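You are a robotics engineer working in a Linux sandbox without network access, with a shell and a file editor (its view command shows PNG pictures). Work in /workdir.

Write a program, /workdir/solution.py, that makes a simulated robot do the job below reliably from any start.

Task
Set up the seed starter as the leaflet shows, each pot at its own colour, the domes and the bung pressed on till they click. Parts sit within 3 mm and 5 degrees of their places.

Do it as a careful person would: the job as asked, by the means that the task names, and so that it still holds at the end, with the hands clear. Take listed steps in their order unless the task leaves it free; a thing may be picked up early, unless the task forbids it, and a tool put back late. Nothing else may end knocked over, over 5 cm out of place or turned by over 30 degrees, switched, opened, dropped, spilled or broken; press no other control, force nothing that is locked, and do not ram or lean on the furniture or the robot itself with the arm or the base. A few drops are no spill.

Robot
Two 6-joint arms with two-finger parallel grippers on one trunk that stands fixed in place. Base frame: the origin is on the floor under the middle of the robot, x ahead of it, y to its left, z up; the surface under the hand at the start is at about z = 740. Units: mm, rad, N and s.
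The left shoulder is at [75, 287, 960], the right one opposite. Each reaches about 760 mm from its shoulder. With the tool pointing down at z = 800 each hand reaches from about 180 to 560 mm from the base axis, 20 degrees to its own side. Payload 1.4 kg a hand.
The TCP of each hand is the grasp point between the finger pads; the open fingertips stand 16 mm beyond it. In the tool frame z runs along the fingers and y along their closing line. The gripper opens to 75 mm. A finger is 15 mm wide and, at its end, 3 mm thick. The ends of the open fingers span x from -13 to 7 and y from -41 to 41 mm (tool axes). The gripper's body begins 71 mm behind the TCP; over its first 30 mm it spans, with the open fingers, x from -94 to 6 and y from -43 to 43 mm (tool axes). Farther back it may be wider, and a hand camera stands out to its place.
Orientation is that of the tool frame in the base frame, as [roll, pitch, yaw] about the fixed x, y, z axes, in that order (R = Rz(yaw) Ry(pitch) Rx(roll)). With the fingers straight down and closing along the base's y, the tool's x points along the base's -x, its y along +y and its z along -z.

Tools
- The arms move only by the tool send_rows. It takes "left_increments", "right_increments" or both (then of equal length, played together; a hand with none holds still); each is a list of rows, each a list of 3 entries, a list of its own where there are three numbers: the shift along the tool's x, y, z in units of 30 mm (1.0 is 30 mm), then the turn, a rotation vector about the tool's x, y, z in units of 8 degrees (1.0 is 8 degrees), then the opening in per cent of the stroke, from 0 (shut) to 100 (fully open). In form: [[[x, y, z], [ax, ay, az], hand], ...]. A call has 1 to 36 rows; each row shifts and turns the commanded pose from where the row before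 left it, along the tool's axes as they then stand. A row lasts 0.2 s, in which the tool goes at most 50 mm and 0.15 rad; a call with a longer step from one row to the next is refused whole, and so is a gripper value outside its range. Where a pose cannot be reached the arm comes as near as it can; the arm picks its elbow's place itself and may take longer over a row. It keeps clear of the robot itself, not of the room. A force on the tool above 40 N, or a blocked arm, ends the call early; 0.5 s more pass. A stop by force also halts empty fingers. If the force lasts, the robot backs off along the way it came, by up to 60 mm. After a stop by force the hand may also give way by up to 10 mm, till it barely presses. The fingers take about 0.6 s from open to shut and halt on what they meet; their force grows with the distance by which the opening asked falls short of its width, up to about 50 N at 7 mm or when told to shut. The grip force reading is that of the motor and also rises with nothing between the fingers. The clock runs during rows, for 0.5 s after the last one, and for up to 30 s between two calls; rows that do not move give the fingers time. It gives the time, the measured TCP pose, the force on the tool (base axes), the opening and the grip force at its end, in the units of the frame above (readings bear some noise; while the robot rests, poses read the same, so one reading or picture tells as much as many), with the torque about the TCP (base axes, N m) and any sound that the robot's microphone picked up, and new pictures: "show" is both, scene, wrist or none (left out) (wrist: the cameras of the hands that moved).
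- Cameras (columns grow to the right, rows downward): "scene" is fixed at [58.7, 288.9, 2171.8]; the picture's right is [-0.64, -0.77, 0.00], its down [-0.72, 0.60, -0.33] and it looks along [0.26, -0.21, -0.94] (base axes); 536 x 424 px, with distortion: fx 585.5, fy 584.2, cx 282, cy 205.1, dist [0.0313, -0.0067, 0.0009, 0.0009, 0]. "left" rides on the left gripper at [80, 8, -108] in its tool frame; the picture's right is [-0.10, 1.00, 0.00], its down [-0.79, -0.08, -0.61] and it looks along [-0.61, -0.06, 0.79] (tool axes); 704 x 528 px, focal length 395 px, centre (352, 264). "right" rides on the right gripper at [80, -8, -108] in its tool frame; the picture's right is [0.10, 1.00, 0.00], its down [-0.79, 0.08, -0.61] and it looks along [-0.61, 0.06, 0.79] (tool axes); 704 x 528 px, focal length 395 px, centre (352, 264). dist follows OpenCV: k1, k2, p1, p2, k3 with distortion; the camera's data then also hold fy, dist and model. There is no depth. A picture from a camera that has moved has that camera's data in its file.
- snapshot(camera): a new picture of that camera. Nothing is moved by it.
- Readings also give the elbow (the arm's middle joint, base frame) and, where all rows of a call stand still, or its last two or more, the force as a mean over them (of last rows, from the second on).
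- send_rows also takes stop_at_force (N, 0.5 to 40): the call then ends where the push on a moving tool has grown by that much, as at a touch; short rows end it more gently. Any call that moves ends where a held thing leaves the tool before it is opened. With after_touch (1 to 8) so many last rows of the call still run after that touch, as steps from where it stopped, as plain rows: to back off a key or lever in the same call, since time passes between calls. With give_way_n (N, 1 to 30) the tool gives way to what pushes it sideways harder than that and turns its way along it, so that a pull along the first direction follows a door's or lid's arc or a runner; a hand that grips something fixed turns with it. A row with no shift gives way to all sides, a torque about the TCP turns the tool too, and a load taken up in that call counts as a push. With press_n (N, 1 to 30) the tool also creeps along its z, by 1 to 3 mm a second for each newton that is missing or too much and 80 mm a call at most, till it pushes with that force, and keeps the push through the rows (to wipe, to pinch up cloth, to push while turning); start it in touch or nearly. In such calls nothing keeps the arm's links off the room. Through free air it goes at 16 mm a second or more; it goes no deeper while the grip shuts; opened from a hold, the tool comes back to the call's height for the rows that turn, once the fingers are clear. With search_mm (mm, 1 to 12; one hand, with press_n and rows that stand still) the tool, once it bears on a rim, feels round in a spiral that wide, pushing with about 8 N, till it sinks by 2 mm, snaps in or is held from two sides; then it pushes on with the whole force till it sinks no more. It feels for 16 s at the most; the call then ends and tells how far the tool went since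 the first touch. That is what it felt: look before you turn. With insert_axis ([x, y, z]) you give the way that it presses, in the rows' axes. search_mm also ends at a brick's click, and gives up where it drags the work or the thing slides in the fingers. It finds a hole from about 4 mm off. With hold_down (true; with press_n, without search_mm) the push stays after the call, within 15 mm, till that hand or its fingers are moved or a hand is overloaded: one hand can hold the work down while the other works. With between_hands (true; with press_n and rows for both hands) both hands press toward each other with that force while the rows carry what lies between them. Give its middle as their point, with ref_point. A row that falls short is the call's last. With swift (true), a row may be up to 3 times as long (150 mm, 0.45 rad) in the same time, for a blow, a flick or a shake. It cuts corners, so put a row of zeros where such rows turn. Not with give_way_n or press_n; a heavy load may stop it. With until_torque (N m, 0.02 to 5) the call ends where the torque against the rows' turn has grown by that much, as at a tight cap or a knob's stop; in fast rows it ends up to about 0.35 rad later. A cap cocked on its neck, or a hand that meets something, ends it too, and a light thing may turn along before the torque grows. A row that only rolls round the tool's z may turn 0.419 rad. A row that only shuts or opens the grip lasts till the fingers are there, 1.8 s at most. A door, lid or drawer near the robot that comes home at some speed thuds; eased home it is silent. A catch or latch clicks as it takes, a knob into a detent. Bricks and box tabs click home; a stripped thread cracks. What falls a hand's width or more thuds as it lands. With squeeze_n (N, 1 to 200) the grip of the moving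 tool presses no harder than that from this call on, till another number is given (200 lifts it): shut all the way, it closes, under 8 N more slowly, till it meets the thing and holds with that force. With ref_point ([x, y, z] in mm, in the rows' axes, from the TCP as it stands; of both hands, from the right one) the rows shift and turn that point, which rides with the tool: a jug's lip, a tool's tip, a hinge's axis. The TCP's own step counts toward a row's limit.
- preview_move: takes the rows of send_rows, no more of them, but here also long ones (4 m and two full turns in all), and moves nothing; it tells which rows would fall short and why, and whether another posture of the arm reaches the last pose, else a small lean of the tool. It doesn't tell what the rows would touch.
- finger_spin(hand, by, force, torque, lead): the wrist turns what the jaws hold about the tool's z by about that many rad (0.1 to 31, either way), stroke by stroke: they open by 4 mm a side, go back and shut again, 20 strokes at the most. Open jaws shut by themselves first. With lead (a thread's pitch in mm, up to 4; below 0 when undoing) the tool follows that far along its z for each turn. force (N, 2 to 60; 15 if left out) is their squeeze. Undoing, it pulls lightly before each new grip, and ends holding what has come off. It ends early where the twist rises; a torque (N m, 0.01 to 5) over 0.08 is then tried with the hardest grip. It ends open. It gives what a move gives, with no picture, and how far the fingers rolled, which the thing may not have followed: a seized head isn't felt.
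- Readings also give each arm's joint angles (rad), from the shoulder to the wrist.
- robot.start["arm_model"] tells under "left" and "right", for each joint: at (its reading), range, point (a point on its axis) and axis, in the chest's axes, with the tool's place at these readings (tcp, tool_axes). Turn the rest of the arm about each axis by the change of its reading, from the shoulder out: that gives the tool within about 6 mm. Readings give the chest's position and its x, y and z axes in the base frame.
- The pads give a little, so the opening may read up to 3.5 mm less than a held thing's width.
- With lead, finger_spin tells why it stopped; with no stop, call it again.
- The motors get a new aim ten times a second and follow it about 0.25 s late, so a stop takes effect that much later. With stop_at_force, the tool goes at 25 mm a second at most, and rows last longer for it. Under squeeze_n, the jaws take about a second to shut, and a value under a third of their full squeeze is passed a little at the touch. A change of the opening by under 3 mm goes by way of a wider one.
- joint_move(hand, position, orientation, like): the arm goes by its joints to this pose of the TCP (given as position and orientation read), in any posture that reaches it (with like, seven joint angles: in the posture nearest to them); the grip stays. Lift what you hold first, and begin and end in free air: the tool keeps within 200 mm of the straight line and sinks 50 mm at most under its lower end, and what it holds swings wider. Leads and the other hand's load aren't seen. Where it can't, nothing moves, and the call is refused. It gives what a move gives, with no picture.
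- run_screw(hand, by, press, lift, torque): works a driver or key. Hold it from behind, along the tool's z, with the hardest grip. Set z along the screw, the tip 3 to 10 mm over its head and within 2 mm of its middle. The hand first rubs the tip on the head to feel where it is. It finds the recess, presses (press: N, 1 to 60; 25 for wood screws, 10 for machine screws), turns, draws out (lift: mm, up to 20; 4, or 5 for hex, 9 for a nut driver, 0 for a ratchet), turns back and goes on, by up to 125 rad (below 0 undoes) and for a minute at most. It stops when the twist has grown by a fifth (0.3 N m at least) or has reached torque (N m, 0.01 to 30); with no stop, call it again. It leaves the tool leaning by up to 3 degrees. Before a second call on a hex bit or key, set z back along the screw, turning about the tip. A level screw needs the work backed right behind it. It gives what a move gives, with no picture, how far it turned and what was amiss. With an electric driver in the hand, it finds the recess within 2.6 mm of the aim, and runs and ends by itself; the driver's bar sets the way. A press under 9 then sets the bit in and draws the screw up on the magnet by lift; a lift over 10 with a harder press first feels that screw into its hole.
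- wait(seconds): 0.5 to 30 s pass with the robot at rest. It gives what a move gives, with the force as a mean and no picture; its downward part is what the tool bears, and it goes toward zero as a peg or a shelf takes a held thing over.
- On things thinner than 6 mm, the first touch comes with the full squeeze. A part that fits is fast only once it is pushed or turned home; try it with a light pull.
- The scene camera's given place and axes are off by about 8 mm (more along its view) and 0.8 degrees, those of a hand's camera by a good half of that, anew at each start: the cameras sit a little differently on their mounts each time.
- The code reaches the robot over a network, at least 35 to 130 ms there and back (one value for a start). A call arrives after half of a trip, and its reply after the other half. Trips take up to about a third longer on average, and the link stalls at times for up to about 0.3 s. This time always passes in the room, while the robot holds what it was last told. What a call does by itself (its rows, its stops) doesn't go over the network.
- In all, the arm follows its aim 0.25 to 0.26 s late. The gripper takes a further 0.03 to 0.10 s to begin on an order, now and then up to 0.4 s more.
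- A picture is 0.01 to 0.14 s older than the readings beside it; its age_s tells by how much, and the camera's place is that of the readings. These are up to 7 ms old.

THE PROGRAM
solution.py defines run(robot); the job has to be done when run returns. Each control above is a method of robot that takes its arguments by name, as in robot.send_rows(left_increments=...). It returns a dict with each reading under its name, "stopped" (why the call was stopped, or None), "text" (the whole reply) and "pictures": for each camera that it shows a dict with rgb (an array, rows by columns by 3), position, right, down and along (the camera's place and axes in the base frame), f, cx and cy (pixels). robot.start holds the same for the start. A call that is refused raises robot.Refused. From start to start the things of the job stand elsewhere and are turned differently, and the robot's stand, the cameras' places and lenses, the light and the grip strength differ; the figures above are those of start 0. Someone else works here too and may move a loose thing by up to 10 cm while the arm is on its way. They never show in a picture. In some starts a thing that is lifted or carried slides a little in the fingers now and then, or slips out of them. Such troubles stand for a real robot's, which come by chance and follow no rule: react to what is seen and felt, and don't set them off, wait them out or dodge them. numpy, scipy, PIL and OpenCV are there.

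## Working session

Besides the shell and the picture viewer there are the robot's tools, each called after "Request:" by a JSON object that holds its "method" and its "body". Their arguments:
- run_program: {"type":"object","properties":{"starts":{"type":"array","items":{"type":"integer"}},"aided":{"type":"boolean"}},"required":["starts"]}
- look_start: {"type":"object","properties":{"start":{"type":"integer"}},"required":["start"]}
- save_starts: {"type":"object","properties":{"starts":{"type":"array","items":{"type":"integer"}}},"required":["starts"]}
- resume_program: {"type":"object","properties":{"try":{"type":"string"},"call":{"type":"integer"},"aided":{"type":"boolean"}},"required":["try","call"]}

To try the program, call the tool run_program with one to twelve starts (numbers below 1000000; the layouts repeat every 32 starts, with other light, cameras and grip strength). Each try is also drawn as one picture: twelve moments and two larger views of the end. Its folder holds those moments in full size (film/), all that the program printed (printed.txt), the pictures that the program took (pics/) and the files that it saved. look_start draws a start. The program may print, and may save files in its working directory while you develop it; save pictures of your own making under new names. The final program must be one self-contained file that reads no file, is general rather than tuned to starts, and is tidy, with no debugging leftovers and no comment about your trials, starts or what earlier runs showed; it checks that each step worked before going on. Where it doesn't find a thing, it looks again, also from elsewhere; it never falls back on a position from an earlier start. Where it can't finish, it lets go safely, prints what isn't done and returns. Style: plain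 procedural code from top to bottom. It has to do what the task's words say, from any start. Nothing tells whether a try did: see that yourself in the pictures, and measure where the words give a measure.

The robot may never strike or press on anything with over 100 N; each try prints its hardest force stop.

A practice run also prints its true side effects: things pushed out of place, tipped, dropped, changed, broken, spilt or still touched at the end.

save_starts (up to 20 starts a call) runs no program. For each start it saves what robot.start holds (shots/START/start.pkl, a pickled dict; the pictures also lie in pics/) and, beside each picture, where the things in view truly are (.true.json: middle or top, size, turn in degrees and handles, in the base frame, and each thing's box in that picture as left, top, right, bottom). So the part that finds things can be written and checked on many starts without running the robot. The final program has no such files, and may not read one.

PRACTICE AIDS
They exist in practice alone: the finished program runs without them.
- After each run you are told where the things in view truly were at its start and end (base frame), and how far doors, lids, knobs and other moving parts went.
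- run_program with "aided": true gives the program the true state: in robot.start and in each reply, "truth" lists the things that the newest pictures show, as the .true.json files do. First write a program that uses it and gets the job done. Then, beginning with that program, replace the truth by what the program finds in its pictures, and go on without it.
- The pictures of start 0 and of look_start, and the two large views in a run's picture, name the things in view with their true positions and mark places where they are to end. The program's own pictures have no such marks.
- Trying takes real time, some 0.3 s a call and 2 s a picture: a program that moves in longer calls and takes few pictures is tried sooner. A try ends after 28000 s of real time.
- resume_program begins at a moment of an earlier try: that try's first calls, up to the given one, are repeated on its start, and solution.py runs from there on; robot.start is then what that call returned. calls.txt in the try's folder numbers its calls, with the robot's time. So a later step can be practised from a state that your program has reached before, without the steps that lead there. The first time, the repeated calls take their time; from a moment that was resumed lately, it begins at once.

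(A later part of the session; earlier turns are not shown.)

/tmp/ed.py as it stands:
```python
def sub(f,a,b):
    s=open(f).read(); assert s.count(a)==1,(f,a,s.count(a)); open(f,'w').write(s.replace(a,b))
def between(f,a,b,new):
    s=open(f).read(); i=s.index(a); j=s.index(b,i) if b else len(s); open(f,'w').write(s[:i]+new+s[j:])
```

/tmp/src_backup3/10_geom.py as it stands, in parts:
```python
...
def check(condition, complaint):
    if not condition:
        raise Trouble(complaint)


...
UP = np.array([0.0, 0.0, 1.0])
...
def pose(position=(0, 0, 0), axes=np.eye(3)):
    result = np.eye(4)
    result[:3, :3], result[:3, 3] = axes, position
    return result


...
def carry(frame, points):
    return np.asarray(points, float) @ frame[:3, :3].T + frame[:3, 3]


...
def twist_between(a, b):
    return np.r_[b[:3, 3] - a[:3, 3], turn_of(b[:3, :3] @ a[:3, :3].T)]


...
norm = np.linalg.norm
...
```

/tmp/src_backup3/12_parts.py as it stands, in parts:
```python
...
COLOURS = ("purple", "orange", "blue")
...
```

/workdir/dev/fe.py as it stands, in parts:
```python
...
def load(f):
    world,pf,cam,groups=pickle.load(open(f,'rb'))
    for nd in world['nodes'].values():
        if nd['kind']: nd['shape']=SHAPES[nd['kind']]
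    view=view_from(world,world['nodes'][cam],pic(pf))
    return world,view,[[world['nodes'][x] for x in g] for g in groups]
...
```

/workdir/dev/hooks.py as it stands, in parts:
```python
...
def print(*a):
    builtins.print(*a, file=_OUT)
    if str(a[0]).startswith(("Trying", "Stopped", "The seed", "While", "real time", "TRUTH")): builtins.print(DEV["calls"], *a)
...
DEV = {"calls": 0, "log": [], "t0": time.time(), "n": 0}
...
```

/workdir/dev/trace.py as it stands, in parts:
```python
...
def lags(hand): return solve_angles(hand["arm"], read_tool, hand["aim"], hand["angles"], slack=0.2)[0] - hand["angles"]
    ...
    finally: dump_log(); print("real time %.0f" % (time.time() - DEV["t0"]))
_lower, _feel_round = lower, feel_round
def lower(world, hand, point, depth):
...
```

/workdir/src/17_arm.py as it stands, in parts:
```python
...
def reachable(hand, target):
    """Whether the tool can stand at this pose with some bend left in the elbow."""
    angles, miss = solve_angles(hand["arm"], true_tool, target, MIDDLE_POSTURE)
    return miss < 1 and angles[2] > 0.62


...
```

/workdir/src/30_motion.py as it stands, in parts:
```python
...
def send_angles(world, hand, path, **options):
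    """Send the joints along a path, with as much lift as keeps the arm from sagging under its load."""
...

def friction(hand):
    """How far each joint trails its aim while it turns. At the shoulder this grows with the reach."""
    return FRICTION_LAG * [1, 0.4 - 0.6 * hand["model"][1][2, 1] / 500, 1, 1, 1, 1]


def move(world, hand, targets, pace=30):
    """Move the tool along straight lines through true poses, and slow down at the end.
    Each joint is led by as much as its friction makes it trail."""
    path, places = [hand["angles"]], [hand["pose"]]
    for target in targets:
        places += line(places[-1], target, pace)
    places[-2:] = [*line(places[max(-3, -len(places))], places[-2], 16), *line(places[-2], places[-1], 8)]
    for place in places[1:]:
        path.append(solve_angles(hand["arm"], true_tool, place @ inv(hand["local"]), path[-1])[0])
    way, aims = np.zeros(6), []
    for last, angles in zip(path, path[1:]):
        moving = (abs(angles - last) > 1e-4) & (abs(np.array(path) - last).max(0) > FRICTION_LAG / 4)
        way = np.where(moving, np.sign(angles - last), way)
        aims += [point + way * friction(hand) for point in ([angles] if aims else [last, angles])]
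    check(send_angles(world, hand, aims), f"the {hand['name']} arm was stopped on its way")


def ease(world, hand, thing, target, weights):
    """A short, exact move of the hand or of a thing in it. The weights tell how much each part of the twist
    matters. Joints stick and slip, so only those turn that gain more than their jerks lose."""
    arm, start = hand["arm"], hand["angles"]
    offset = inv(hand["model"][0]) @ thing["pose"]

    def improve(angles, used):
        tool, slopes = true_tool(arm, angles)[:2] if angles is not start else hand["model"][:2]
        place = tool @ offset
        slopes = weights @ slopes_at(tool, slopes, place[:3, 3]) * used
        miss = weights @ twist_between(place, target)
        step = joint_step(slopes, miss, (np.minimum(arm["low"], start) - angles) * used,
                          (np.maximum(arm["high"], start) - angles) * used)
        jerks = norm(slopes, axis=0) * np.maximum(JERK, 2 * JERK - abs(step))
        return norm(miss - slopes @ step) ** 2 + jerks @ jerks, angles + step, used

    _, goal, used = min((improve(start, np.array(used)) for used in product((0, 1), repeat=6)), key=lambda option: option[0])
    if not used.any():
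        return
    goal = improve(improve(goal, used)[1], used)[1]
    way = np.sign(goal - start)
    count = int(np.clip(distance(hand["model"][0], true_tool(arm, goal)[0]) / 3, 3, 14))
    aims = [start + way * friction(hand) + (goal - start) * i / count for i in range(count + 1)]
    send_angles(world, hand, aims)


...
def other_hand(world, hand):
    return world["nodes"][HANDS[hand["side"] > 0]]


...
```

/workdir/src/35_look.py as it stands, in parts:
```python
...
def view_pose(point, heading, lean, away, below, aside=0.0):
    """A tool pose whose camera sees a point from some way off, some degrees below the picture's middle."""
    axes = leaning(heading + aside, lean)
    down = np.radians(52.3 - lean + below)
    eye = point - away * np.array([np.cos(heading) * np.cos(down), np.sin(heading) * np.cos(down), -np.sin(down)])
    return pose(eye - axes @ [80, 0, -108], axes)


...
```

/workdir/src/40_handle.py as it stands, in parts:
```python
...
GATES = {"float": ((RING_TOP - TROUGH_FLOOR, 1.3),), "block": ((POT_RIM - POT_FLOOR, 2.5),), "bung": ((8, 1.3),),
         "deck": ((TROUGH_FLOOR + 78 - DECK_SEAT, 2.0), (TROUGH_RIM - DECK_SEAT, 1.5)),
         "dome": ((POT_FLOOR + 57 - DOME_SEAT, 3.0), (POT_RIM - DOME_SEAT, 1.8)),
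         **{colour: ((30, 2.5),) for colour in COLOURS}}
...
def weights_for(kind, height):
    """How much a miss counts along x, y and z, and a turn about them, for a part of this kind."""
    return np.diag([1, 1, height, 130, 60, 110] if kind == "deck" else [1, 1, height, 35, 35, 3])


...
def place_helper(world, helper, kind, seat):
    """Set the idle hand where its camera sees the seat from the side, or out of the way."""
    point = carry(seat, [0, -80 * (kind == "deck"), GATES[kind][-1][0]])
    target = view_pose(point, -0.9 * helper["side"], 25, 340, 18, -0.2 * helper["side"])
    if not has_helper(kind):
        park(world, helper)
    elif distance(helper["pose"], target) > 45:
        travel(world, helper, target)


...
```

```bash
cd /workdir; cat > /tmp/sep2.py <<'E'
import pickle,glob,numpy as np,itertools
exec("".join(open(f).read() for f in sorted(glob.glob('/workdir/src/*.py'))))
np.set_printoptions(precision=0,suppress=True,linewidth=200)
def P(r,h): return pose(r[h+'_position'],Rotation.from_euler('xyz',r[h+'_orientation']).as_matrix())
def cloud(T,o):
    pts=[[0,s*(o+2),16] for s in(-1,1)]+[[x,s*(o+12),-25] for s in(-1,1) for x in(6,-40)]+[[x,y,z] for x in(6,-44,-94) for y in(-43,0,43) for z in(-71,-100)]+[[x,y,z] for x in(-30,30) for y in(-30,30) for z in(-130,-170,-210)]+[[x,0,-108] for x in (50,100)]
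    return carry(T,pts)
cases=[]
for d in ('runs/028_start0','runs/020_start3','runs/028_start1'):
    n=int(d[-1]); log=pickle.load(open(d+'/log.pkl','rb'))
    for f in glob.glob(d+'/w_held*.pkl'):
        w,c=pickle.load(open(f,'rb')); N=w['nodes']
        p=[p for p in N.values() if p['kind'] and p['parent'] and 'arm' in p['parent']][0]
        if p['kind'] in COLOURS: continue
        h=p['parent']; poses=[]
        for nm,k,r in log[c:]:
            poses.append(P(r,h['name']))
            if r[h['name']+'_opening']>h['opening']+8: break
        seat=poses[-1]@p['local']; 
        if p['kind']=='deck': pt=carry(seat,[0,-80,8])
        else: pt=seat[:3,3]+UP*GATES[p['kind']][-1][0]
        cases.append((p['kind'],other_hand(w,h),pt,np.vstack([cloud(T,15) for T in poses[::3]])))
print([c[0] for c in cases])
from scipy.spatial import cKDTree
trees=[cKDTree(c[3]) for c in cases]
for hd,lean,away,below,aside in [(-.9,25,340,18,-.2)]+list(itertools.product((-.9,-1.15),(25,35,45),(340,380),(18,24),(-.2,.2))):
    out={}; ok=True; low=999
    for (kind,helper,pt,cl),tr in zip(cases,trees):
        T=view_pose(pt,hd*helper['side'],lean,away,below,aside*helper['side'])
        ok&=reachable(helper,T); C=cloud(T,37); low=min(low,C[:,2].min())
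        out[kind]=min(out.get(kind,999),int(tr.query(C)[0].min()))
    print(hd,lean,away,below,aside,'elev %.0f'%(52.3-lean+below),ok,'low %.0f'%low,out)
E
python3 /tmp/sep2.py
```

```text
['dome', 'dome', 'bung', 'float', 'block', 'dome', 'block', 'deck', 'block', 'block', 'block', 'bung', 'dome', 'float', 'block', 'block', 'dome', 'block', 'dome', 'block', 'deck', 'deck', 'float', 'block', 'dome', 'block', 'block', 'dome', 'dome']
-0.9 25 340 18 -0.2 elev 45 True low 924 {'dome': 26, 'bung': 34, 'float': 34, 'block': 43, 'deck': 51}
-0.9 25 340 18 -0.2 elev 45 True low 924 {'dome': 26, 'bung': 34, 'float': 34, 'block': 43, 'deck': 51}
-0.9 25 340 18 0.2 elev 45 True low 924 {'dome': 21, 'bung': 29, 'float': 30, 'block': 44, 'deck': 73}
-0.9 25 340 24 -0.2 elev 51 False low 948 {'dome': 19, 'bung': 15, 'float': 18, 'block': 23, 'deck': 44}
-0.9 25 340 24 0.2 elev 51 False low 948 {'dome': 15, 'bung': 24, 'float': 17, 'block': 22, 'deck': 65}
-0.9 25 380 18 -0.2 elev 45 True low 952 {'dome': 53, 'bung': 59, 'float': 66, 'block': 74, 'deck': 85}
-0.9 25 380 18 0.2 elev 45 True low 952 {'dome': 61, 'bung': 58, 'float': 70, 'block': 74, 'deck': 98}
-0.9 25 380 24 -0.2 elev 51 False low 979 {'dome': 36, 'bung': 33, 'float': 38, 'block': 60, 'deck': 68}
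-0.9 25 380 24 0.2 elev 51 False low 979 {'dome': 42, 'bung': 39, 'float': 51, 'block': 57, 'deck': 84}
-0.9 35 340 18 -0.2 elev 35 True low 902 {'dome': 65, 'bung': 78, 'float': 69, 'block': 71, 'deck': 85}
-0.9 35 340 18 0.2 elev 35 True low 902 {'dome': 62, 'bung': 72, 'float': 67, 'block': 71, 'deck': 108}
-0.9 35 340 24 -0.2 elev 41 True low 929 {'dome': 52, 'bung': 57, 'float': 56, 'block': 58, 'deck': 75}
-0.9 35 340 24 0.2 elev 41 True low 929 {'dome': 48, 'bung': 53, 'float': 58, 'block': 59, 'deck': 91}
-0.9 35 380 18 -0.2 elev 35 True low 925 {'dome': 99, 'bung': 110, 'float': 103, 'block': 111, 'deck': 119}
-0.9 35 380 18 0.2 elev 35 True low 925 {'dome': 97, 'bung': 106, 'float': 106, 'block': 111, 'deck': 136}
-0.9 35 380 24 -0.2 elev 41 True low 956 {'dome': 80, 'bung': 86, 'float': 91, 'block': 91, 'deck': 108}
-0.9 35 380 24 0.2 elev 41 True low 956 {'dome': 86, 'bung': 82, 'float': 87, 'block': 90, 'deck': 122}
-0.9 45 340 18 -0.2 elev 25 True low 875 {'dome': 106, 'bung': 112, 'float': 109, 'block': 108, 'deck': 126}
-0.9 45 340 18 0.2 elev 25 True low 875 {'dome': 103, 'bung': 108, 'float': 106, 'block': 107, 'deck': 143}
-0.9 45 340 24 -0.2 elev 31 True low 906 {'dome': 92, 'bung': 98, 'float': 95, 'block': 94, 'deck': 112}
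-0.9 45 340 24 0.2 elev 31 True low 906 {'dome': 88, 'bung': 90, 'float': 95, 'block': 95, 'deck': 129}
-0.9 45 380 18 -0.2 elev 25 True low 892 {'dome': 143, 'bung': 148, 'float': 145, 'block': 146, 'deck': 161}
-0.9 45 380 18 0.2 elev 25 True low 892 {'dome': 137, 'bung': 143, 'float': 143, 'block': 145, 'deck': 171}
-0.9 45 380 24 -0.2 elev 31 True low 927 {'dome': 128, 'bung': 131, 'float': 130, 'block': 129, 'deck': 147}
-0.9 45 380 24 0.2 elev 31 True low 927 {'dome': 121, 'bung': 125, 'float': 130, 'block': 129, 'deck': 155}
-1.15 25 340 18 -0.2 elev 45 False low 924 {'dome': 21, 'bung': 40, 'float': 23, 'block': 41, 'deck': 76}
-1.15 25 340 18 0.2 elev 45 False low 924 {'dome': 26, 'bung': 40, 'float': 28, 'block': 45, 'deck': 86}
-1.15 25 340 24 -0.2 elev 51 False low 948 {'dome': 12, 'bung': 23, 'float': 17, 'block': 20, 'deck': 58}
-1.15 25 340 24 0.2 elev 51 False low 948 {'dome': 21, 'bung': 32, 'float': 20, 'block': 20, 'deck': 75}
-1.15 25 380 18 -0.2 elev 45 False low 952 {'dome': 61, 'bung': 70, 'float': 60, 'block': 72, 'deck': 108}
-1.15 25 380 18 0.2 elev 45 False low 952 {'dome': 63, 'bung': 70, 'float': 65, 'block': 73, 'deck': 112}
-1.15 25 380 24 -0.2 elev 51 False low 979 {'dome': 42, 'bung': 44, 'float': 37, 'block': 58, 'deck': 95}
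-1.15 25 380 24 0.2 elev 51 False low 979 {'dome': 45, 'bung': 51, 'float': 54, 'block': 58, 'deck': 100}
-1.15 35 340 18 -0.2 elev 35 True low 902 {'dome': 61, 'bung': 78, 'float': 59, 'block': 71, 'deck': 115}
-1.15 35 340 18 0.2 elev 35 True low 902 {'dome': 63, 'bung': 77, 'float': 66, 'block': 72, 'deck': 123}
-1.15 35 340 24 -0.2 elev 41 True low 929 {'dome': 48, 'bung': 61, 'float': 47, 'block': 57, 'deck': 102}
-1.15 35 340 24 0.2 elev 41 True low 929 {'dome': 51, 'bung': 62, 'float': 54, 'block': 59, 'deck': 105}
-1.15 35 380 18 -0.2 elev 35 False low 925 {'dome': 97, 'bung': 114, 'float': 94, 'block': 109, 'deck': 148}
-1.15 35 380 18 0.2 elev 35 True low 925 {'dome': 98, 'bung': 114, 'float': 99, 'block': 111, 'deck': 153}
-1.15 35 380 24 -0.2 elev 41 False low 956 {'dome': 83, 'bung': 92, 'float': 82, 'block': 89, 'deck': 136}
-1.15 35 380 24 0.2 elev 41 True low 956 {'dome': 87, 'bung': 95, 'float': 91, 'block': 90, 'deck': 137}
-1.15 45 340 18 -0.2 elev 25 True low 875 {'dome': 103, 'bung': 111, 'float': 103, 'block': 107, 'deck': 157}
-1.15 45 340 18 0.2 elev 25 True low 875 {'dome': 106, 'bung': 111, 'float': 109, 'block': 108, 'deck': 162}
-1.15 45 340 24 -0.2 elev 31 True low 906 {'dome': 89, 'bung': 95, 'float': 86, 'block': 91, 'deck': 142}
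-1.15 45 340 24 0.2 elev 31 True low 906 {'dome': 91, 'bung': 97, 'float': 92, 'block': 94, 'deck': 146}
-1.15 45 380 18 -0.2 elev 25 True low 892 {'dome': 140, 'bung': 148, 'float': 139, 'block': 143, 'deck': 191}
-1.15 45 380 18 0.2 elev 25 True low 892 {'dome': 143, 'bung': 149, 'float': 143, 'block': 146, 'deck': 196}
-1.15 45 380 24 -0.2 elev 31 False low 927 {'dome': 125, 'bung': 130, 'float': 122, 'block': 126, 'deck': 177}
-1.15 45 380 24 0.2 elev 31 True low 927 {'dome': 127, 'bung': 131, 'float': 126, 'block': 128, 'deck': 179}
```

```bash
cd /workdir; cat > /tmp/es.py <<'E'
import pickle,glob,numpy as np,sys
np.set_printoptions(precision=1,suppress=True,linewidth=200)
JERK = np.array([0.0016, 0.0045, 0.006, 0.004, 0.0028, 0.0026])
for d in sys.argv[1:]:
    E=pickle.load(open(d+'/eases.pkl','rb'))
    for h in ('left','right'):
        R=[];W=[]
        for e in E:
            if e['hand']!=h or e['by']!='bring': continue
            way=np.sign(e['path'][-1]-e['path'][0]); goal=e['q0']+e['path'][-1]-e['path'][0]
            R.append(e['q1']-goal); W.append(way)
        R=np.array(R);W=np.array(W); m=np.linalg.norm(R/JERK,axis=1)
        print(d,h,len(R),'maha pct',np.percentile(m,[25,50,75,90]))
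        for s in (1,-1,0): print('   way',s,'mean',np.array([1000*R[W[:,j]==s,j].mean() if (W[:,j]==s).any() else np.nan for j in range(6)]),'sd',np.array([1000*R[W[:,j]==s,j].std() if (W[:,j]==s).any() else np.nan for j in range(6)]),(W==s).sum(0))
E
python3 /tmp/es.py runs/028_start0 runs/028_start1
```

```text
runs/028_start0 left 14 maha pct [1.4 1.7 3.3 3.9]
   way 1 mean [ nan -1.7  9.3  2.5 -2.9  0.5] sd [nan 5.9 5.4 1.6 0.  0.2] [0 9 2 3 1 4]
   way -1 mean [ nan -0.3  nan -5.1  nan -1.9] sd [nan 0.  nan 3.8 nan 0.9] [ 0  1  0 10  0  4]
   way 0 mean [-0.1 -3.9  0.9  1.7 -0.2  0.2] sd [1.6 5.  6.2 0.  1.5 0.3] [14  4 12  1 13  6]
runs/028_start0 right 48 maha pct [1.4 2.  3.  3.9]
   way 1 mean [ nan -2.8  3.1 -1.8  2.7 -1.1] sd [nan 4.8 4.5 5.1 1.2 2.1] [ 0 17  3 17  2 24]
   way -1 mean [ nan  0.8  nan -9.  -7.   1.7] sd [nan 0.7 nan 6.6 0.5 2.6] [ 0  4  0 20  2 14]
   way 0 mean [-0.  -0.2  1.1 -1.6  0.4 -0.2] sd [1.  0.6 5.  2.3 1.2 0.7] [48 27 45 11 44 10]
runs/028_start1 left 19 maha pct [1.  1.3 1.8 3.4]
   way 1 mean [ nan -3.5 -6.1 -0.7  0.4  0.6] sd [nan 1.9 2.4 2.9 0.  1.7] [0 9 2 4 1 2]
   way -1 mean [ nan -4.7  nan  0.1  0.3 -0.6] sd [nan 1.3 nan 7.  2.  2.9] [ 0  2  0 10  3  5]
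   way 0 mean [ 0.2 -0.4 -0.2 -0.7 -0.4 -0.2] sd [0.8 0.8 2.  1.5 0.9 0.7] [19  8 17  5 15 12]
runs/028_start1 right 142 maha pct [ 5.4 48.1 49.6 50.8]
   way 1 mean [ -23.7  -10.7 -119.1   49.8  -22.5  -64.3] sd [ 3.7  4.8 14.4 31.9 10.3 41.3] [87 23 82  4 33 96]
   way -1 mean [-4.6 56.8  nan 44.3  1.5 -3.7] sd [ 0.  21.2  nan 41.3  2.3 24.5] [  1  82   0 124  24  28]
   way 0 mean [ -1.1  12.7   8.4  -8.  -12.6 -68.2] sd [ 1.4 22.5 31.1  5.6 10.  36. ] [54 37 60 14 85 18]
```

```bash
cd /workdir; python3 - <<'E'
exec(open('/tmp/ed.py').read())
f='src/30_motion.py'
sub(f,'def friction(hand):','''def send_to_goal(world, hand, path, goal):
    """Send the joints along a path that should leave them at a goal. If it does not, the robot may have
    held the commanded pose back, so that is made known again."""
    check(send_angles(world, hand, path), f"the {hand['name']} arm was stopped on its way")
    if norm((hand["angles"] - goal) / JERK) > 4:
        reset_aim(world, hand)


def friction(hand):''')
sub(f,'''    check(send_angles(world, hand, aims), f"the {hand['name']} arm was stopped on its way")
''','''    send_to_goal(world, hand, aims, path[-1])
''')
sub(f,'''    send_angles(world, hand, aims)


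def bring''','''    send_to_goal(world, hand, aims, goal)


def bring''')
sub(f,'''            break
        ease(world, hand, thing, target, weights)
''','''            break
        ease(world, hand, thing, target, weights)
    check(norm(weights @ twist_between(thing["pose"], target)) < 9, f"the {hand['name']} arm does not get where it should")
''')
f='src/40_handle.py'
sub(f,'[1, 1, height, 35, 35, 3]','[1, 1, height, 35, 35, 12]')
sub(f,'-0.9 * helper["side"], 25, 340, 18,','-0.9 * helper["side"], 35, 360, 19,')
sub('dev/trace.py','''_lower, _feel_round = lower, feel_round''','''_reset_aim = reset_aim
def reset_aim(world, hand):
    l = lags(hand) * 1000 if "aim" in hand else ""; _reset_aim(world, hand); print(f" {DEV['calls']} reset {hand['name']}", l)
_lower, _feel_round = lower, feel_round''')
E
dev/build.sh dev/trace.py; cat > dev/rep.sh <<'E'
#!/bin/bash
# rep.sh run dirs: short report
for d in "$@"; do t=$d/trace.txt; echo "$d: eases $(grep -c ' ease ' $t) resets $(grep -c ' reset ' $t) moves $(grep -c ' move ' $t) fits $(grep -c ' fit v' $t) rough $(grep -c 'sR' $t) lower $(grep -c ' lower ' $t) feel $(grep -c ' feel ' $t) slid $(grep -c SLID $t) found $(grep -c FOUND $t) maxseat $(grep 'seat miss' $t | awk '{print $3}' | sort -n | tail -2 | tr '\n' ' ')"; done
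E
chmod +x dev/rep.sh; dev/rep.sh runs/028*
```

```text
1647 solution.py
runs/028_start0: eases 98 resets 0 moves 93 fits 121 rough 42 lower 18 feel 8 slid 0 found 0 maxseat 2.5 2.7 
runs/028_start1: eases 190 resets 0 moves 102 fits 125 rough 30 lower 15 feel 3 slid 2 found 0 maxseat 2.0 2.3 
```

Request:
{"method": "run_program", "body": {"starts": [4,5,6,7,8,9], "aided": true}}

```text
start 4: the program ran to its end; ended at 761 s after 405 calls; force stops 0; side effects: none; picture: runs/029_start4/film.png
truly, at the start (base frame, mm): seed starter trough middle [521.0, 62.0, 768.0], turned -94.0 degrees; water level float middle [447.0, -197.0, 787.0], turned -89.0 degrees; seed starter deck middle [581.0, 377.0, 762.0], turned -90.0 degrees; purple starter pot middle [457.0, 286.0, 772.0], turned -90.0 degrees; compost block middle [531.0, -156.0, 782.0], turned -89.0 degrees; orange starter pot middle [456.0, 466.0, 772.0], turned -90.0 degrees; compost block middle [532.0, -241.0, 782.0], turned -39.0 degrees; blue starter pot middle [457.0, 376.0, 772.0], turned -90.0 degrees; compost block middle [534.0, -326.0, 782.0], turned 11.0 degrees; seedling dome middle [619.0, -155.0, 780.0], turned -89.0 degrees; seedling dome middle [620.0, -240.0, 780.0], turned -89.0 degrees; seedling dome middle [621.0, -325.0, 780.0], turned -89.0 degrees; filler bung middle [448.0, -287.0, 761.0], turned -89.0 degrees; orange t-shirt middle [271.0, 611.0, 751.0], its own corners (two of the hem, then the upper outer ends) [[390.0, 635.0, 753.0], [388.0, 570.0, 749.0], [302.0, 541.0, 749.0], [303.0, 684.0, 751.0]], the middle of its top edge [396.0, 614.0, 748.0], 27% lying open; seed pot board middle [529.0, 377.0, 744.0], turned -90.0 degrees; seed dome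 board middle [532.0, -241.0, 747.0], turned -89.0 degrees
truly, at the end (base frame, mm): seed starter trough middle [521.0, 62.0, 768.0], turned -94.0 degrees; water level float middle [535.0, -44.0, 787.0], turned -77.0 degrees; seed starter deck middle [521.0, 63.0, 802.0], turned -93.0 degrees; purple starter pot middle [520.0, 158.0, 788.0], turned -103.0 degrees; compost block middle [519.0, 157.0, 802.0], turned -69.0 degrees; orange starter pot middle [515.0, 92.0, 788.0], turned -158.0 degrees; compost block middle [516.0, 93.0, 802.0], turned 4.0 degrees; blue starter pot middle [512.0, 27.0, 788.0], turned -132.0 degrees; compost block middle [513.0, 27.0, 802.0], turned 46.0 degrees; seedling dome middle [520.0, 158.0, 830.0], turned -56.0 degrees; seedling dome middle [515.0, 92.0, 830.0], turned -53.0 degrees; seedling dome middle [512.0, 27.0, 830.0], turned -50.0 degrees; filler bung middle [487.0, -41.0, 799.0], turned -50.0 degrees; orange t-shirt middle [271.0, 611.0, 751.0], its own corners (two of the hem, then the upper outer ends) [[390.0, 635.0, 753.0], [388.0, 570.0, 749.0], [302.0, 541.0, 749.0], [303.0, 684.0, 751.0]], the middle of its top edge [396.0, 614.0, 748.0], 27% lying open; seed pot board middle [529.0, 377.0, 744.0], turned -90.0 degrees; seed dome board middle [532.0, -241.0, 747.0], turned -89.0 degrees
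402 The seed starter is set up.
405 real time 972

start 5: the program ran to its end; ended at 825 s after 441 calls; force stops 0; side effects: none; picture: runs/029_start5/film.png
truly, at the start (base frame, mm): seed starter trough middle [552.0, 67.0, 768.0], turned -92.0 degrees; water level float middle [450.0, -185.0, 787.0], turned -90.0 degrees; seed starter deck middle [592.0, 369.0, 762.0], turned -90.0 degrees; purple starter pot middle [468.0, 279.0, 772.0], turned -90.0 degrees; compost block middle [535.0, -145.0, 782.0], turned -90.0 degrees; orange starter pot middle [468.0, 459.0, 772.0], turned -90.0 degrees; compost block middle [535.0, -230.0, 782.0], turned -40.0 degrees; blue starter pot middle [468.0, 369.0, 772.0], turned -90.0 degrees; compost block middle [535.0, -315.0, 782.0], turned 10.0 degrees; seedling dome middle [623.0, -145.0, 780.0], turned -90.0 degrees; seedling dome middle [623.0, -230.0, 780.0], turned -90.0 degrees; seedling dome middle [623.0, -315.0, 780.0], turned -90.0 degrees; filler bung middle [450.0, -275.0, 761.0], turned -90.0 degrees; seed dome board middle [535.0, -230.0, 747.0], turned -90.0 degrees
truly, at the end (base frame, mm): seed starter trough middle [552.0, 67.0, 768.0], turned -92.0 degrees; water level float middle [568.0, -39.0, 787.0], turned -79.0 degrees; seed starter deck middle [552.0, 67.0, 802.0], turned -92.0 degrees; purple starter pot middle [548.0, 162.0, 788.0], turned -130.0 degrees; compost block middle [550.0, 161.0, 802.0], turned -68.0 degrees; orange starter pot middle [546.0, 97.0, 788.0], turned -145.0 degrees; compost block middle [546.0, 97.0, 802.0], turned 4.0 degrees; blue starter pot middle [542.0, 30.0, 788.0], turned -130.0 degrees; compost block middle [541.0, 29.0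, 802.0], turned 45.0 degrees; seedling dome middle [548.0, 162.0, 830.0], turned -59.0 degrees; seedling dome middle [546.0, 97.0, 830.0], turned -57.0 degrees; seedling dome middle [542.0, 30.0, 830.0], turned -53.0 degrees; filler bung middle [520.0, -37.0, 799.0], turned -56.0 degrees; orange t-shirt middle [271.0, 611.0, 751.0], its own corners (two of the hem, then the upper outer ends) [[390.0, 635.0, 753.0], [388.0, 570.0, 749.0], [302.0, 541.0, 749.0], [303.0, 684.0, 751.0]], the middle of its top edge [396.0, 614.0, 748.0], 27% lying open; seed pot board middle [540.0, 369.0, 744.0], turned -90.0 degrees; seed dome board middle [535.0, -230.0, 747.0], turned -90.0 degrees
51 TRUTH deck [554.0, 385.0, 762.0] tilt 0 yaw -91.0 off by 36
53 Trying again: the deck is not where it was.
91 Trying again: the deck is not down in its seat.
438 The seed starter is set up.
441 real time 1061

start 6: the program ran to its end; ended at 852 s after 446 calls; force stops 0; side effects: none; picture: runs/029_start6/film.png
truly, at the start (base frame, mm): seed starter trough middle [555.0, 66.0, 768.0], turned -91.0 degrees; water level float middle [452.0, -186.0, 787.0], turned -92.0 degrees; seed starter deck middle [577.0, 381.0, 762.0], turned -89.0 degrees; purple starter pot middle [454.0, 289.0, 772.0], turned -89.0 degrees; compost block middle [538.0, -148.0, 782.0], turned -92.0 degrees; orange starter pot middle [451.0, 469.0, 772.0], turned -89.0 degrees; compost block middle [535.0, -233.0, 782.0], turned -42.0 degrees; blue starter pot middle [453.0, 379.0, 772.0], turned -89.0 degrees; compost block middle [532.0, -318.0, 782.0], turned 8.0 degrees; seedling dome middle [626.0, -151.0, 780.0], turned -92.0 degrees; seedling dome middle [623.0, -236.0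, 780.0], turned -92.0 degrees; seedling dome middle [620.0, -321.0, 780.0], turned -92.0 degrees; filler bung middle [449.0, -275.0, 761.0], turned -92.0 degrees; orange t-shirt middle [271.0, 611.0, 751.0], its own corners (two of the hem, then the upper outer ends) [[390.0, 635.0, 753.0], [388.0, 570.0, 749.0], [302.0, 541.0, 749.0], [303.0, 684.0, 751.0]], the middle of its top edge [396.0, 614.0, 748.0], 27% lying open; seed pot board middle [525.0, 380.0, 744.0], turned -89.0 degrees
truly, at the end (base frame, mm): seed starter trough middle [555.0, 66.0, 768.0], turned -91.0 degrees; water level float middle [573.0, -39.0, 787.0], turned -82.0 degrees; seed starter deck middle [554.0, 66.0, 802.0], turned -91.0 degrees; purple starter pot middle [548.0, 161.0, 788.0], turned -128.0 degrees; compost block middle [548.0, 160.0, 802.0], turned -69.0 degrees; orange starter pot middle [547.0, 95.0, 788.0], turned -141.0 degrees; compost block middle [547.0, 95.0, 802.0], turned -7.0 degrees; blue starter pot middle [545.0, 29.0, 788.0], turned -128.0 degrees; compost block middle [546.0, 29.0, 802.0], turned 48.0 degrees; seedling dome middle [548.0, 161.0, 830.0], turned -59.0 degrees; seedling dome middle [547.0, 95.0, 830.0], turned -59.0 degrees; seedling dome middle [545.0, 29.0, 830.0], turned -55.0 degrees; filler bung middle [525.0, -39.0, 799.0], turned -47.0 degrees; orange t-shirt middle [271.0, 611.0, 751.0], its own corners (two of the hem, then the upper outer ends) [[390.0, 635.0, 753.0], [388.0, 570.0, 749.0], [302.0, 541.0, 749.0], [303.0, 684.0, 751.0]], the middle of its top edge [396.0, 614.0, 748.0], 27% lying open; seed pot board middle [525.0, 380.0, 744.0], turned -89.0 degrees; seed dome board middle [535.0, -233.0, 747.0], turned -92.0 degrees
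57 TRUTH deck [547.0, 375.0, 762.0] tilt 0 yaw -88.0 off by 32
60 Trying again: the deck is not where it was.
237 Trying again: the block is not down in its seat.
444 The seed starter is set up.
446 real time 1096

start 7: the program ran to its end; ended at 746 s after 422 calls; force stops 0; side effects: none; picture: runs/029_start7/film.png
truly, at the start (base frame, mm): seed starter trough middle [553.0, 63.0, 768.0], turned -92.0 degrees; water level float middle [450.0, -185.0, 787.0], turned -90.0 degrees; seed starter deck middle [590.0, 379.0, 762.0], turned -88.0 degrees; purple starter pot middle [468.0, 285.0, 772.0], turned -88.0 degrees; compost block middle [535.0, -145.0, 782.0], turned -90.0 degrees; orange starter pot middle [463.0, 465.0, 772.0], turned -88.0 degrees; compost block middle [535.0, -230.0, 782.0], turned -40.0 degrees; blue starter pot middle [466.0, 375.0, 772.0], turned -88.0 degrees; compost block middle [535.0, -315.0, 782.0], turned 10.0 degrees; seedling dome middle [623.0, -145.0, 780.0], turned -90.0 degrees; seedling dome middle [623.0, -230.0, 780.0], turned -90.0 degrees; seedling dome middle [623.0, -315.0, 780.0], turned -90.0 degrees; filler bung middle [450.0, -275.0, 761.0], turned -90.0 degrees; orange t-shirt middle [271.0, 611.0, 751.0], its own corners (two of the hem, then the upper outer ends) [[390.0, 635.0, 753.0], [388.0, 570.0, 749.0], [302.0, 541.0, 749.0], [303.0, 684.0, 751.0]], the middle of its top edge [396.0, 614.0, 748.0], 27% lying open; seed pot board middle [538.0, 377.0, 744.0], turned -88.0 degrees; seed dome board middle [535.0, -230.0, 747.0], turned -90.0 degrees
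truly, at the end (base frame, mm): seed starter trough middle [553.0, 63.0, 768.0], turned -92.0 degrees; water level float middle [569.0, -43.0, 787.0], turned -79.0 degrees; seed starter deck middle [554.0, 63.0, 802.0], turned -92.0 degrees; purple starter pot middle [550.0, 158.0, 788.0], turned -101.0 degrees; compost block middle [551.0, 157.0, 802.0], turned -64.0 degrees; orange starter pot middle [548.0, 92.0, 788.0], turned -132.0 degrees; compost block middle [549.0, 91.0, 802.0], turned -5.0 degrees; blue starter pot middle [545.0, 26.0, 788.0], turned -138.0 degrees; compost block middle [546.0, 26.0, 802.0], turned 45.0 degrees; seedling dome middle [550.0, 158.0, 830.0], turned -61.0 degrees; seedling dome middle [548.0, 92.0, 830.0], turned -58.0 degrees; seedling dome middle [545.0, 26.0, 830.0], turned -55.0 degrees; filler bung middle [522.0, -41.0, 799.0], turned -64.0 degrees; orange t-shirt middle [271.0, 611.0, 751.0], its own corners (two of the hem, then the upper outer ends) [[390.0, 635.0, 753.0], [388.0, 570.0, 749.0], [302.0, 541.0, 749.0], [303.0, 684.0, 751.0]], the middle of its top edge [396.0, 614.0, 748.0], 27% lying open; seed pot board middle [538.0, 377.0, 744.0], turned -88.0 degrees; seed dome board middle [535.0, -230.0, 747.0], turned -90.0 degrees
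418 The seed starter is set up.
422 real time 959

start 8: the program ran to its end; ended at 735 s after 412 calls; force stops 0; side effects: none; picture: runs/029_start8/film.png
truly, at the start (base frame, mm): seed starter trough middle [524.0, 67.0, 768.0], turned -93.0 degrees; water level float middle [450.0, -185.0, 787.0], turned -90.0 degrees; seed starter deck middle [587.0, 365.0, 762.0], turned -90.0 degrees; purple starter pot middle [463.0, 275.0, 772.0], turned -90.0 degrees; compost block middle [535.0, -145.0, 782.0], turned -90.0 degrees; orange starter pot middle [463.0, 455.0, 772.0], turned -90.0 degrees; compost block middle [535.0, -230.0, 782.0], turned -40.0 degrees; blue starter pot middle [463.0, 365.0, 772.0], turned -90.0 degrees; compost block middle [535.0, -315.0, 782.0], turned 10.0 degrees; seedling dome middle [623.0, -145.0, 780.0], turned -90.0 degrees; seedling dome middle [623.0, -230.0, 780.0], turned -90.0 degrees; seedling dome middle [623.0, -315.0, 780.0], turned -90.0 degrees; filler bung middle [450.0, -275.0, 761.0], turned -90.0 degrees; orange t-shirt middle [271.0, 611.0, 751.0], its own corners (two of the hem, then the upper outer ends) [[390.0, 635.0, 753.0], [388.0, 570.0, 749.0], [302.0, 541.0, 749.0], [303.0, 684.0, 751.0]], the middle of its top edge [396.0, 614.0, 748.0], 27% lying open; seed dome board middle [535.0, -230.0, 747.0], turned -90.0 degrees; seed pot board middle [535.0, 365.0, 744.0], turned -90.0 degrees
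truly, at the end (base frame, mm): seed starter trough middle [524.0, 67.0, 768.0], turned -93.0 degrees; water level float middle [538.0, -39.0, 787.0], turned -79.0 degrees; seed starter deck middle [524.0, 67.0, 802.0], turned -93.0 degrees; purple starter pot middle [522.0, 162.0, 788.0], turned -141.0 degrees; compost block middle [522.0, 161.0, 802.0], turned -71.0 degrees; orange starter pot middle [517.0, 96.0, 788.0], turned -132.0 degrees; compost block middle [517.0, 95.0, 802.0], turned -34.0 degrees; blue starter pot middle [515.0, 30.0, 788.0], turned -143.0 degrees; compost block middle [516.0, 30.0, 802.0], turned 45.0 degrees; seedling dome middle [522.0, 162.0, 830.0], turned -61.0 degrees; seedling dome middle [517.0, 96.0, 830.0], turned -57.0 degrees; seedling dome middle [515.0, 30.0, 830.0], turned -52.0 degrees; filler bung middle [490.0, -37.0, 799.0], turned -44.0 degrees; orange t-shirt middle [271.0, 611.0, 751.0], its own corners (two of the hem, then the upper outer ends) [[390.0, 635.0, 753.0], [388.0, 570.0, 749.0], [302.0, 541.0, 749.0], [303.0, 684.0, 751.0]], the middle of its top edge [396.0, 614.0, 748.0], 27% lying open; seed pot board middle [535.0, 365.0, 744.0], turned -90.0 degrees; seed dome board middle [535.0, -230.0, 747.0], turned -90.0 degrees
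208 Trying again: the right arm was stopped on its way.
209 TRUTH block [535.0, -227.0, 782.0] tilt 0 yaw -45.0 off by 88
409 The seed starter is set up.
412 real time 916

start 9: the program ran to its end; ended at 730 s after 392 calls; force stops 0; side effects: none; picture: runs/029_start9/film.png
truly, at the start (base frame, mm): seed starter trough middle [527.0, 61.0, 768.0], turned -92.0 degrees; water level float middle [450.0, -185.0, 787.0], turned -90.0 degrees; seed starter deck middle [578.0, 361.0, 762.0], turned -93.0 degrees; purple starter pot middle [449.0, 278.0, 772.0], turned -93.0 degrees; compost block middle [535.0, -145.0, 782.0], turned -90.0 degrees; orange starter pot middle [459.0, 458.0, 772.0], turned -93.0 degrees; compost block middle [535.0, -230.0, 782.0], turned -40.0 degrees; blue starter pot middle [454.0, 368.0, 772.0], turned -93.0 degrees; compost block middle [535.0, -315.0, 782.0], turned 10.0 degrees; seedling dome middle [623.0, -145.0, 780.0], turned -90.0 degrees; seedling dome middle [623.0, -230.0, 780.0], turned -90.0 degrees; seedling dome middle [623.0, -315.0, 780.0], turned -90.0 degrees; filler bung middle [450.0, -275.0, 761.0], turned -90.0 degrees; seed pot board middle [526.0, 364.0, 744.0], turned -93.0 degrees
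truly, at the end (base frame, mm): seed starter trough middle [527.0, 61.0, 768.0], turned -92.0 degrees; water level float middle [542.0, -45.0, 787.0], turned -78.0 degrees; seed starter deck middle [527.0, 60.0, 802.0], turned -92.0 degrees; purple starter pot middle [524.0, 155.0, 788.0], turned -132.0 degrees; compost block middle [524.0, 156.0, 802.0], turned -65.0 degrees; orange starter pot middle [520.0, 89.0, 788.0], turned -149.0 degrees; compost block middle [521.0, 89.0, 802.0], turned -9.0 degrees; blue starter pot middle [519.0, 23.0, 788.0], turned -141.0 degrees; compost block middle [519.0, 22.0, 802.0], turned 46.0 degrees; seedling dome middle [524.0, 155.0, 830.0], turned -60.0 degrees; seedling dome middle [520.0, 89.0, 830.0], turned -57.0 degrees; seedling dome middle [519.0, 23.0, 830.0], turned -53.0 degrees; filler bung middle [496.0, -44.0, 799.0], turned -35.0 degrees; orange t-shirt middle [271.0, 611.0, 751.0], its own corners (two of the hem, then the upper outer ends) [[390.0, 635.0, 753.0], [388.0, 570.0, 749.0], [302.0, 541.0, 749.0], [303.0, 684.0, 751.0]], the middle of its top edge [396.0, 614.0, 748.0], 27% lying open; seed pot board middle [526.0, 364.0, 744.0], turned -93.0 degrees; seed dome board middle [535.0, -230.0, 747.0], turned -90.0 degrees
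390 The seed starter is set up.
392 real time 917
```

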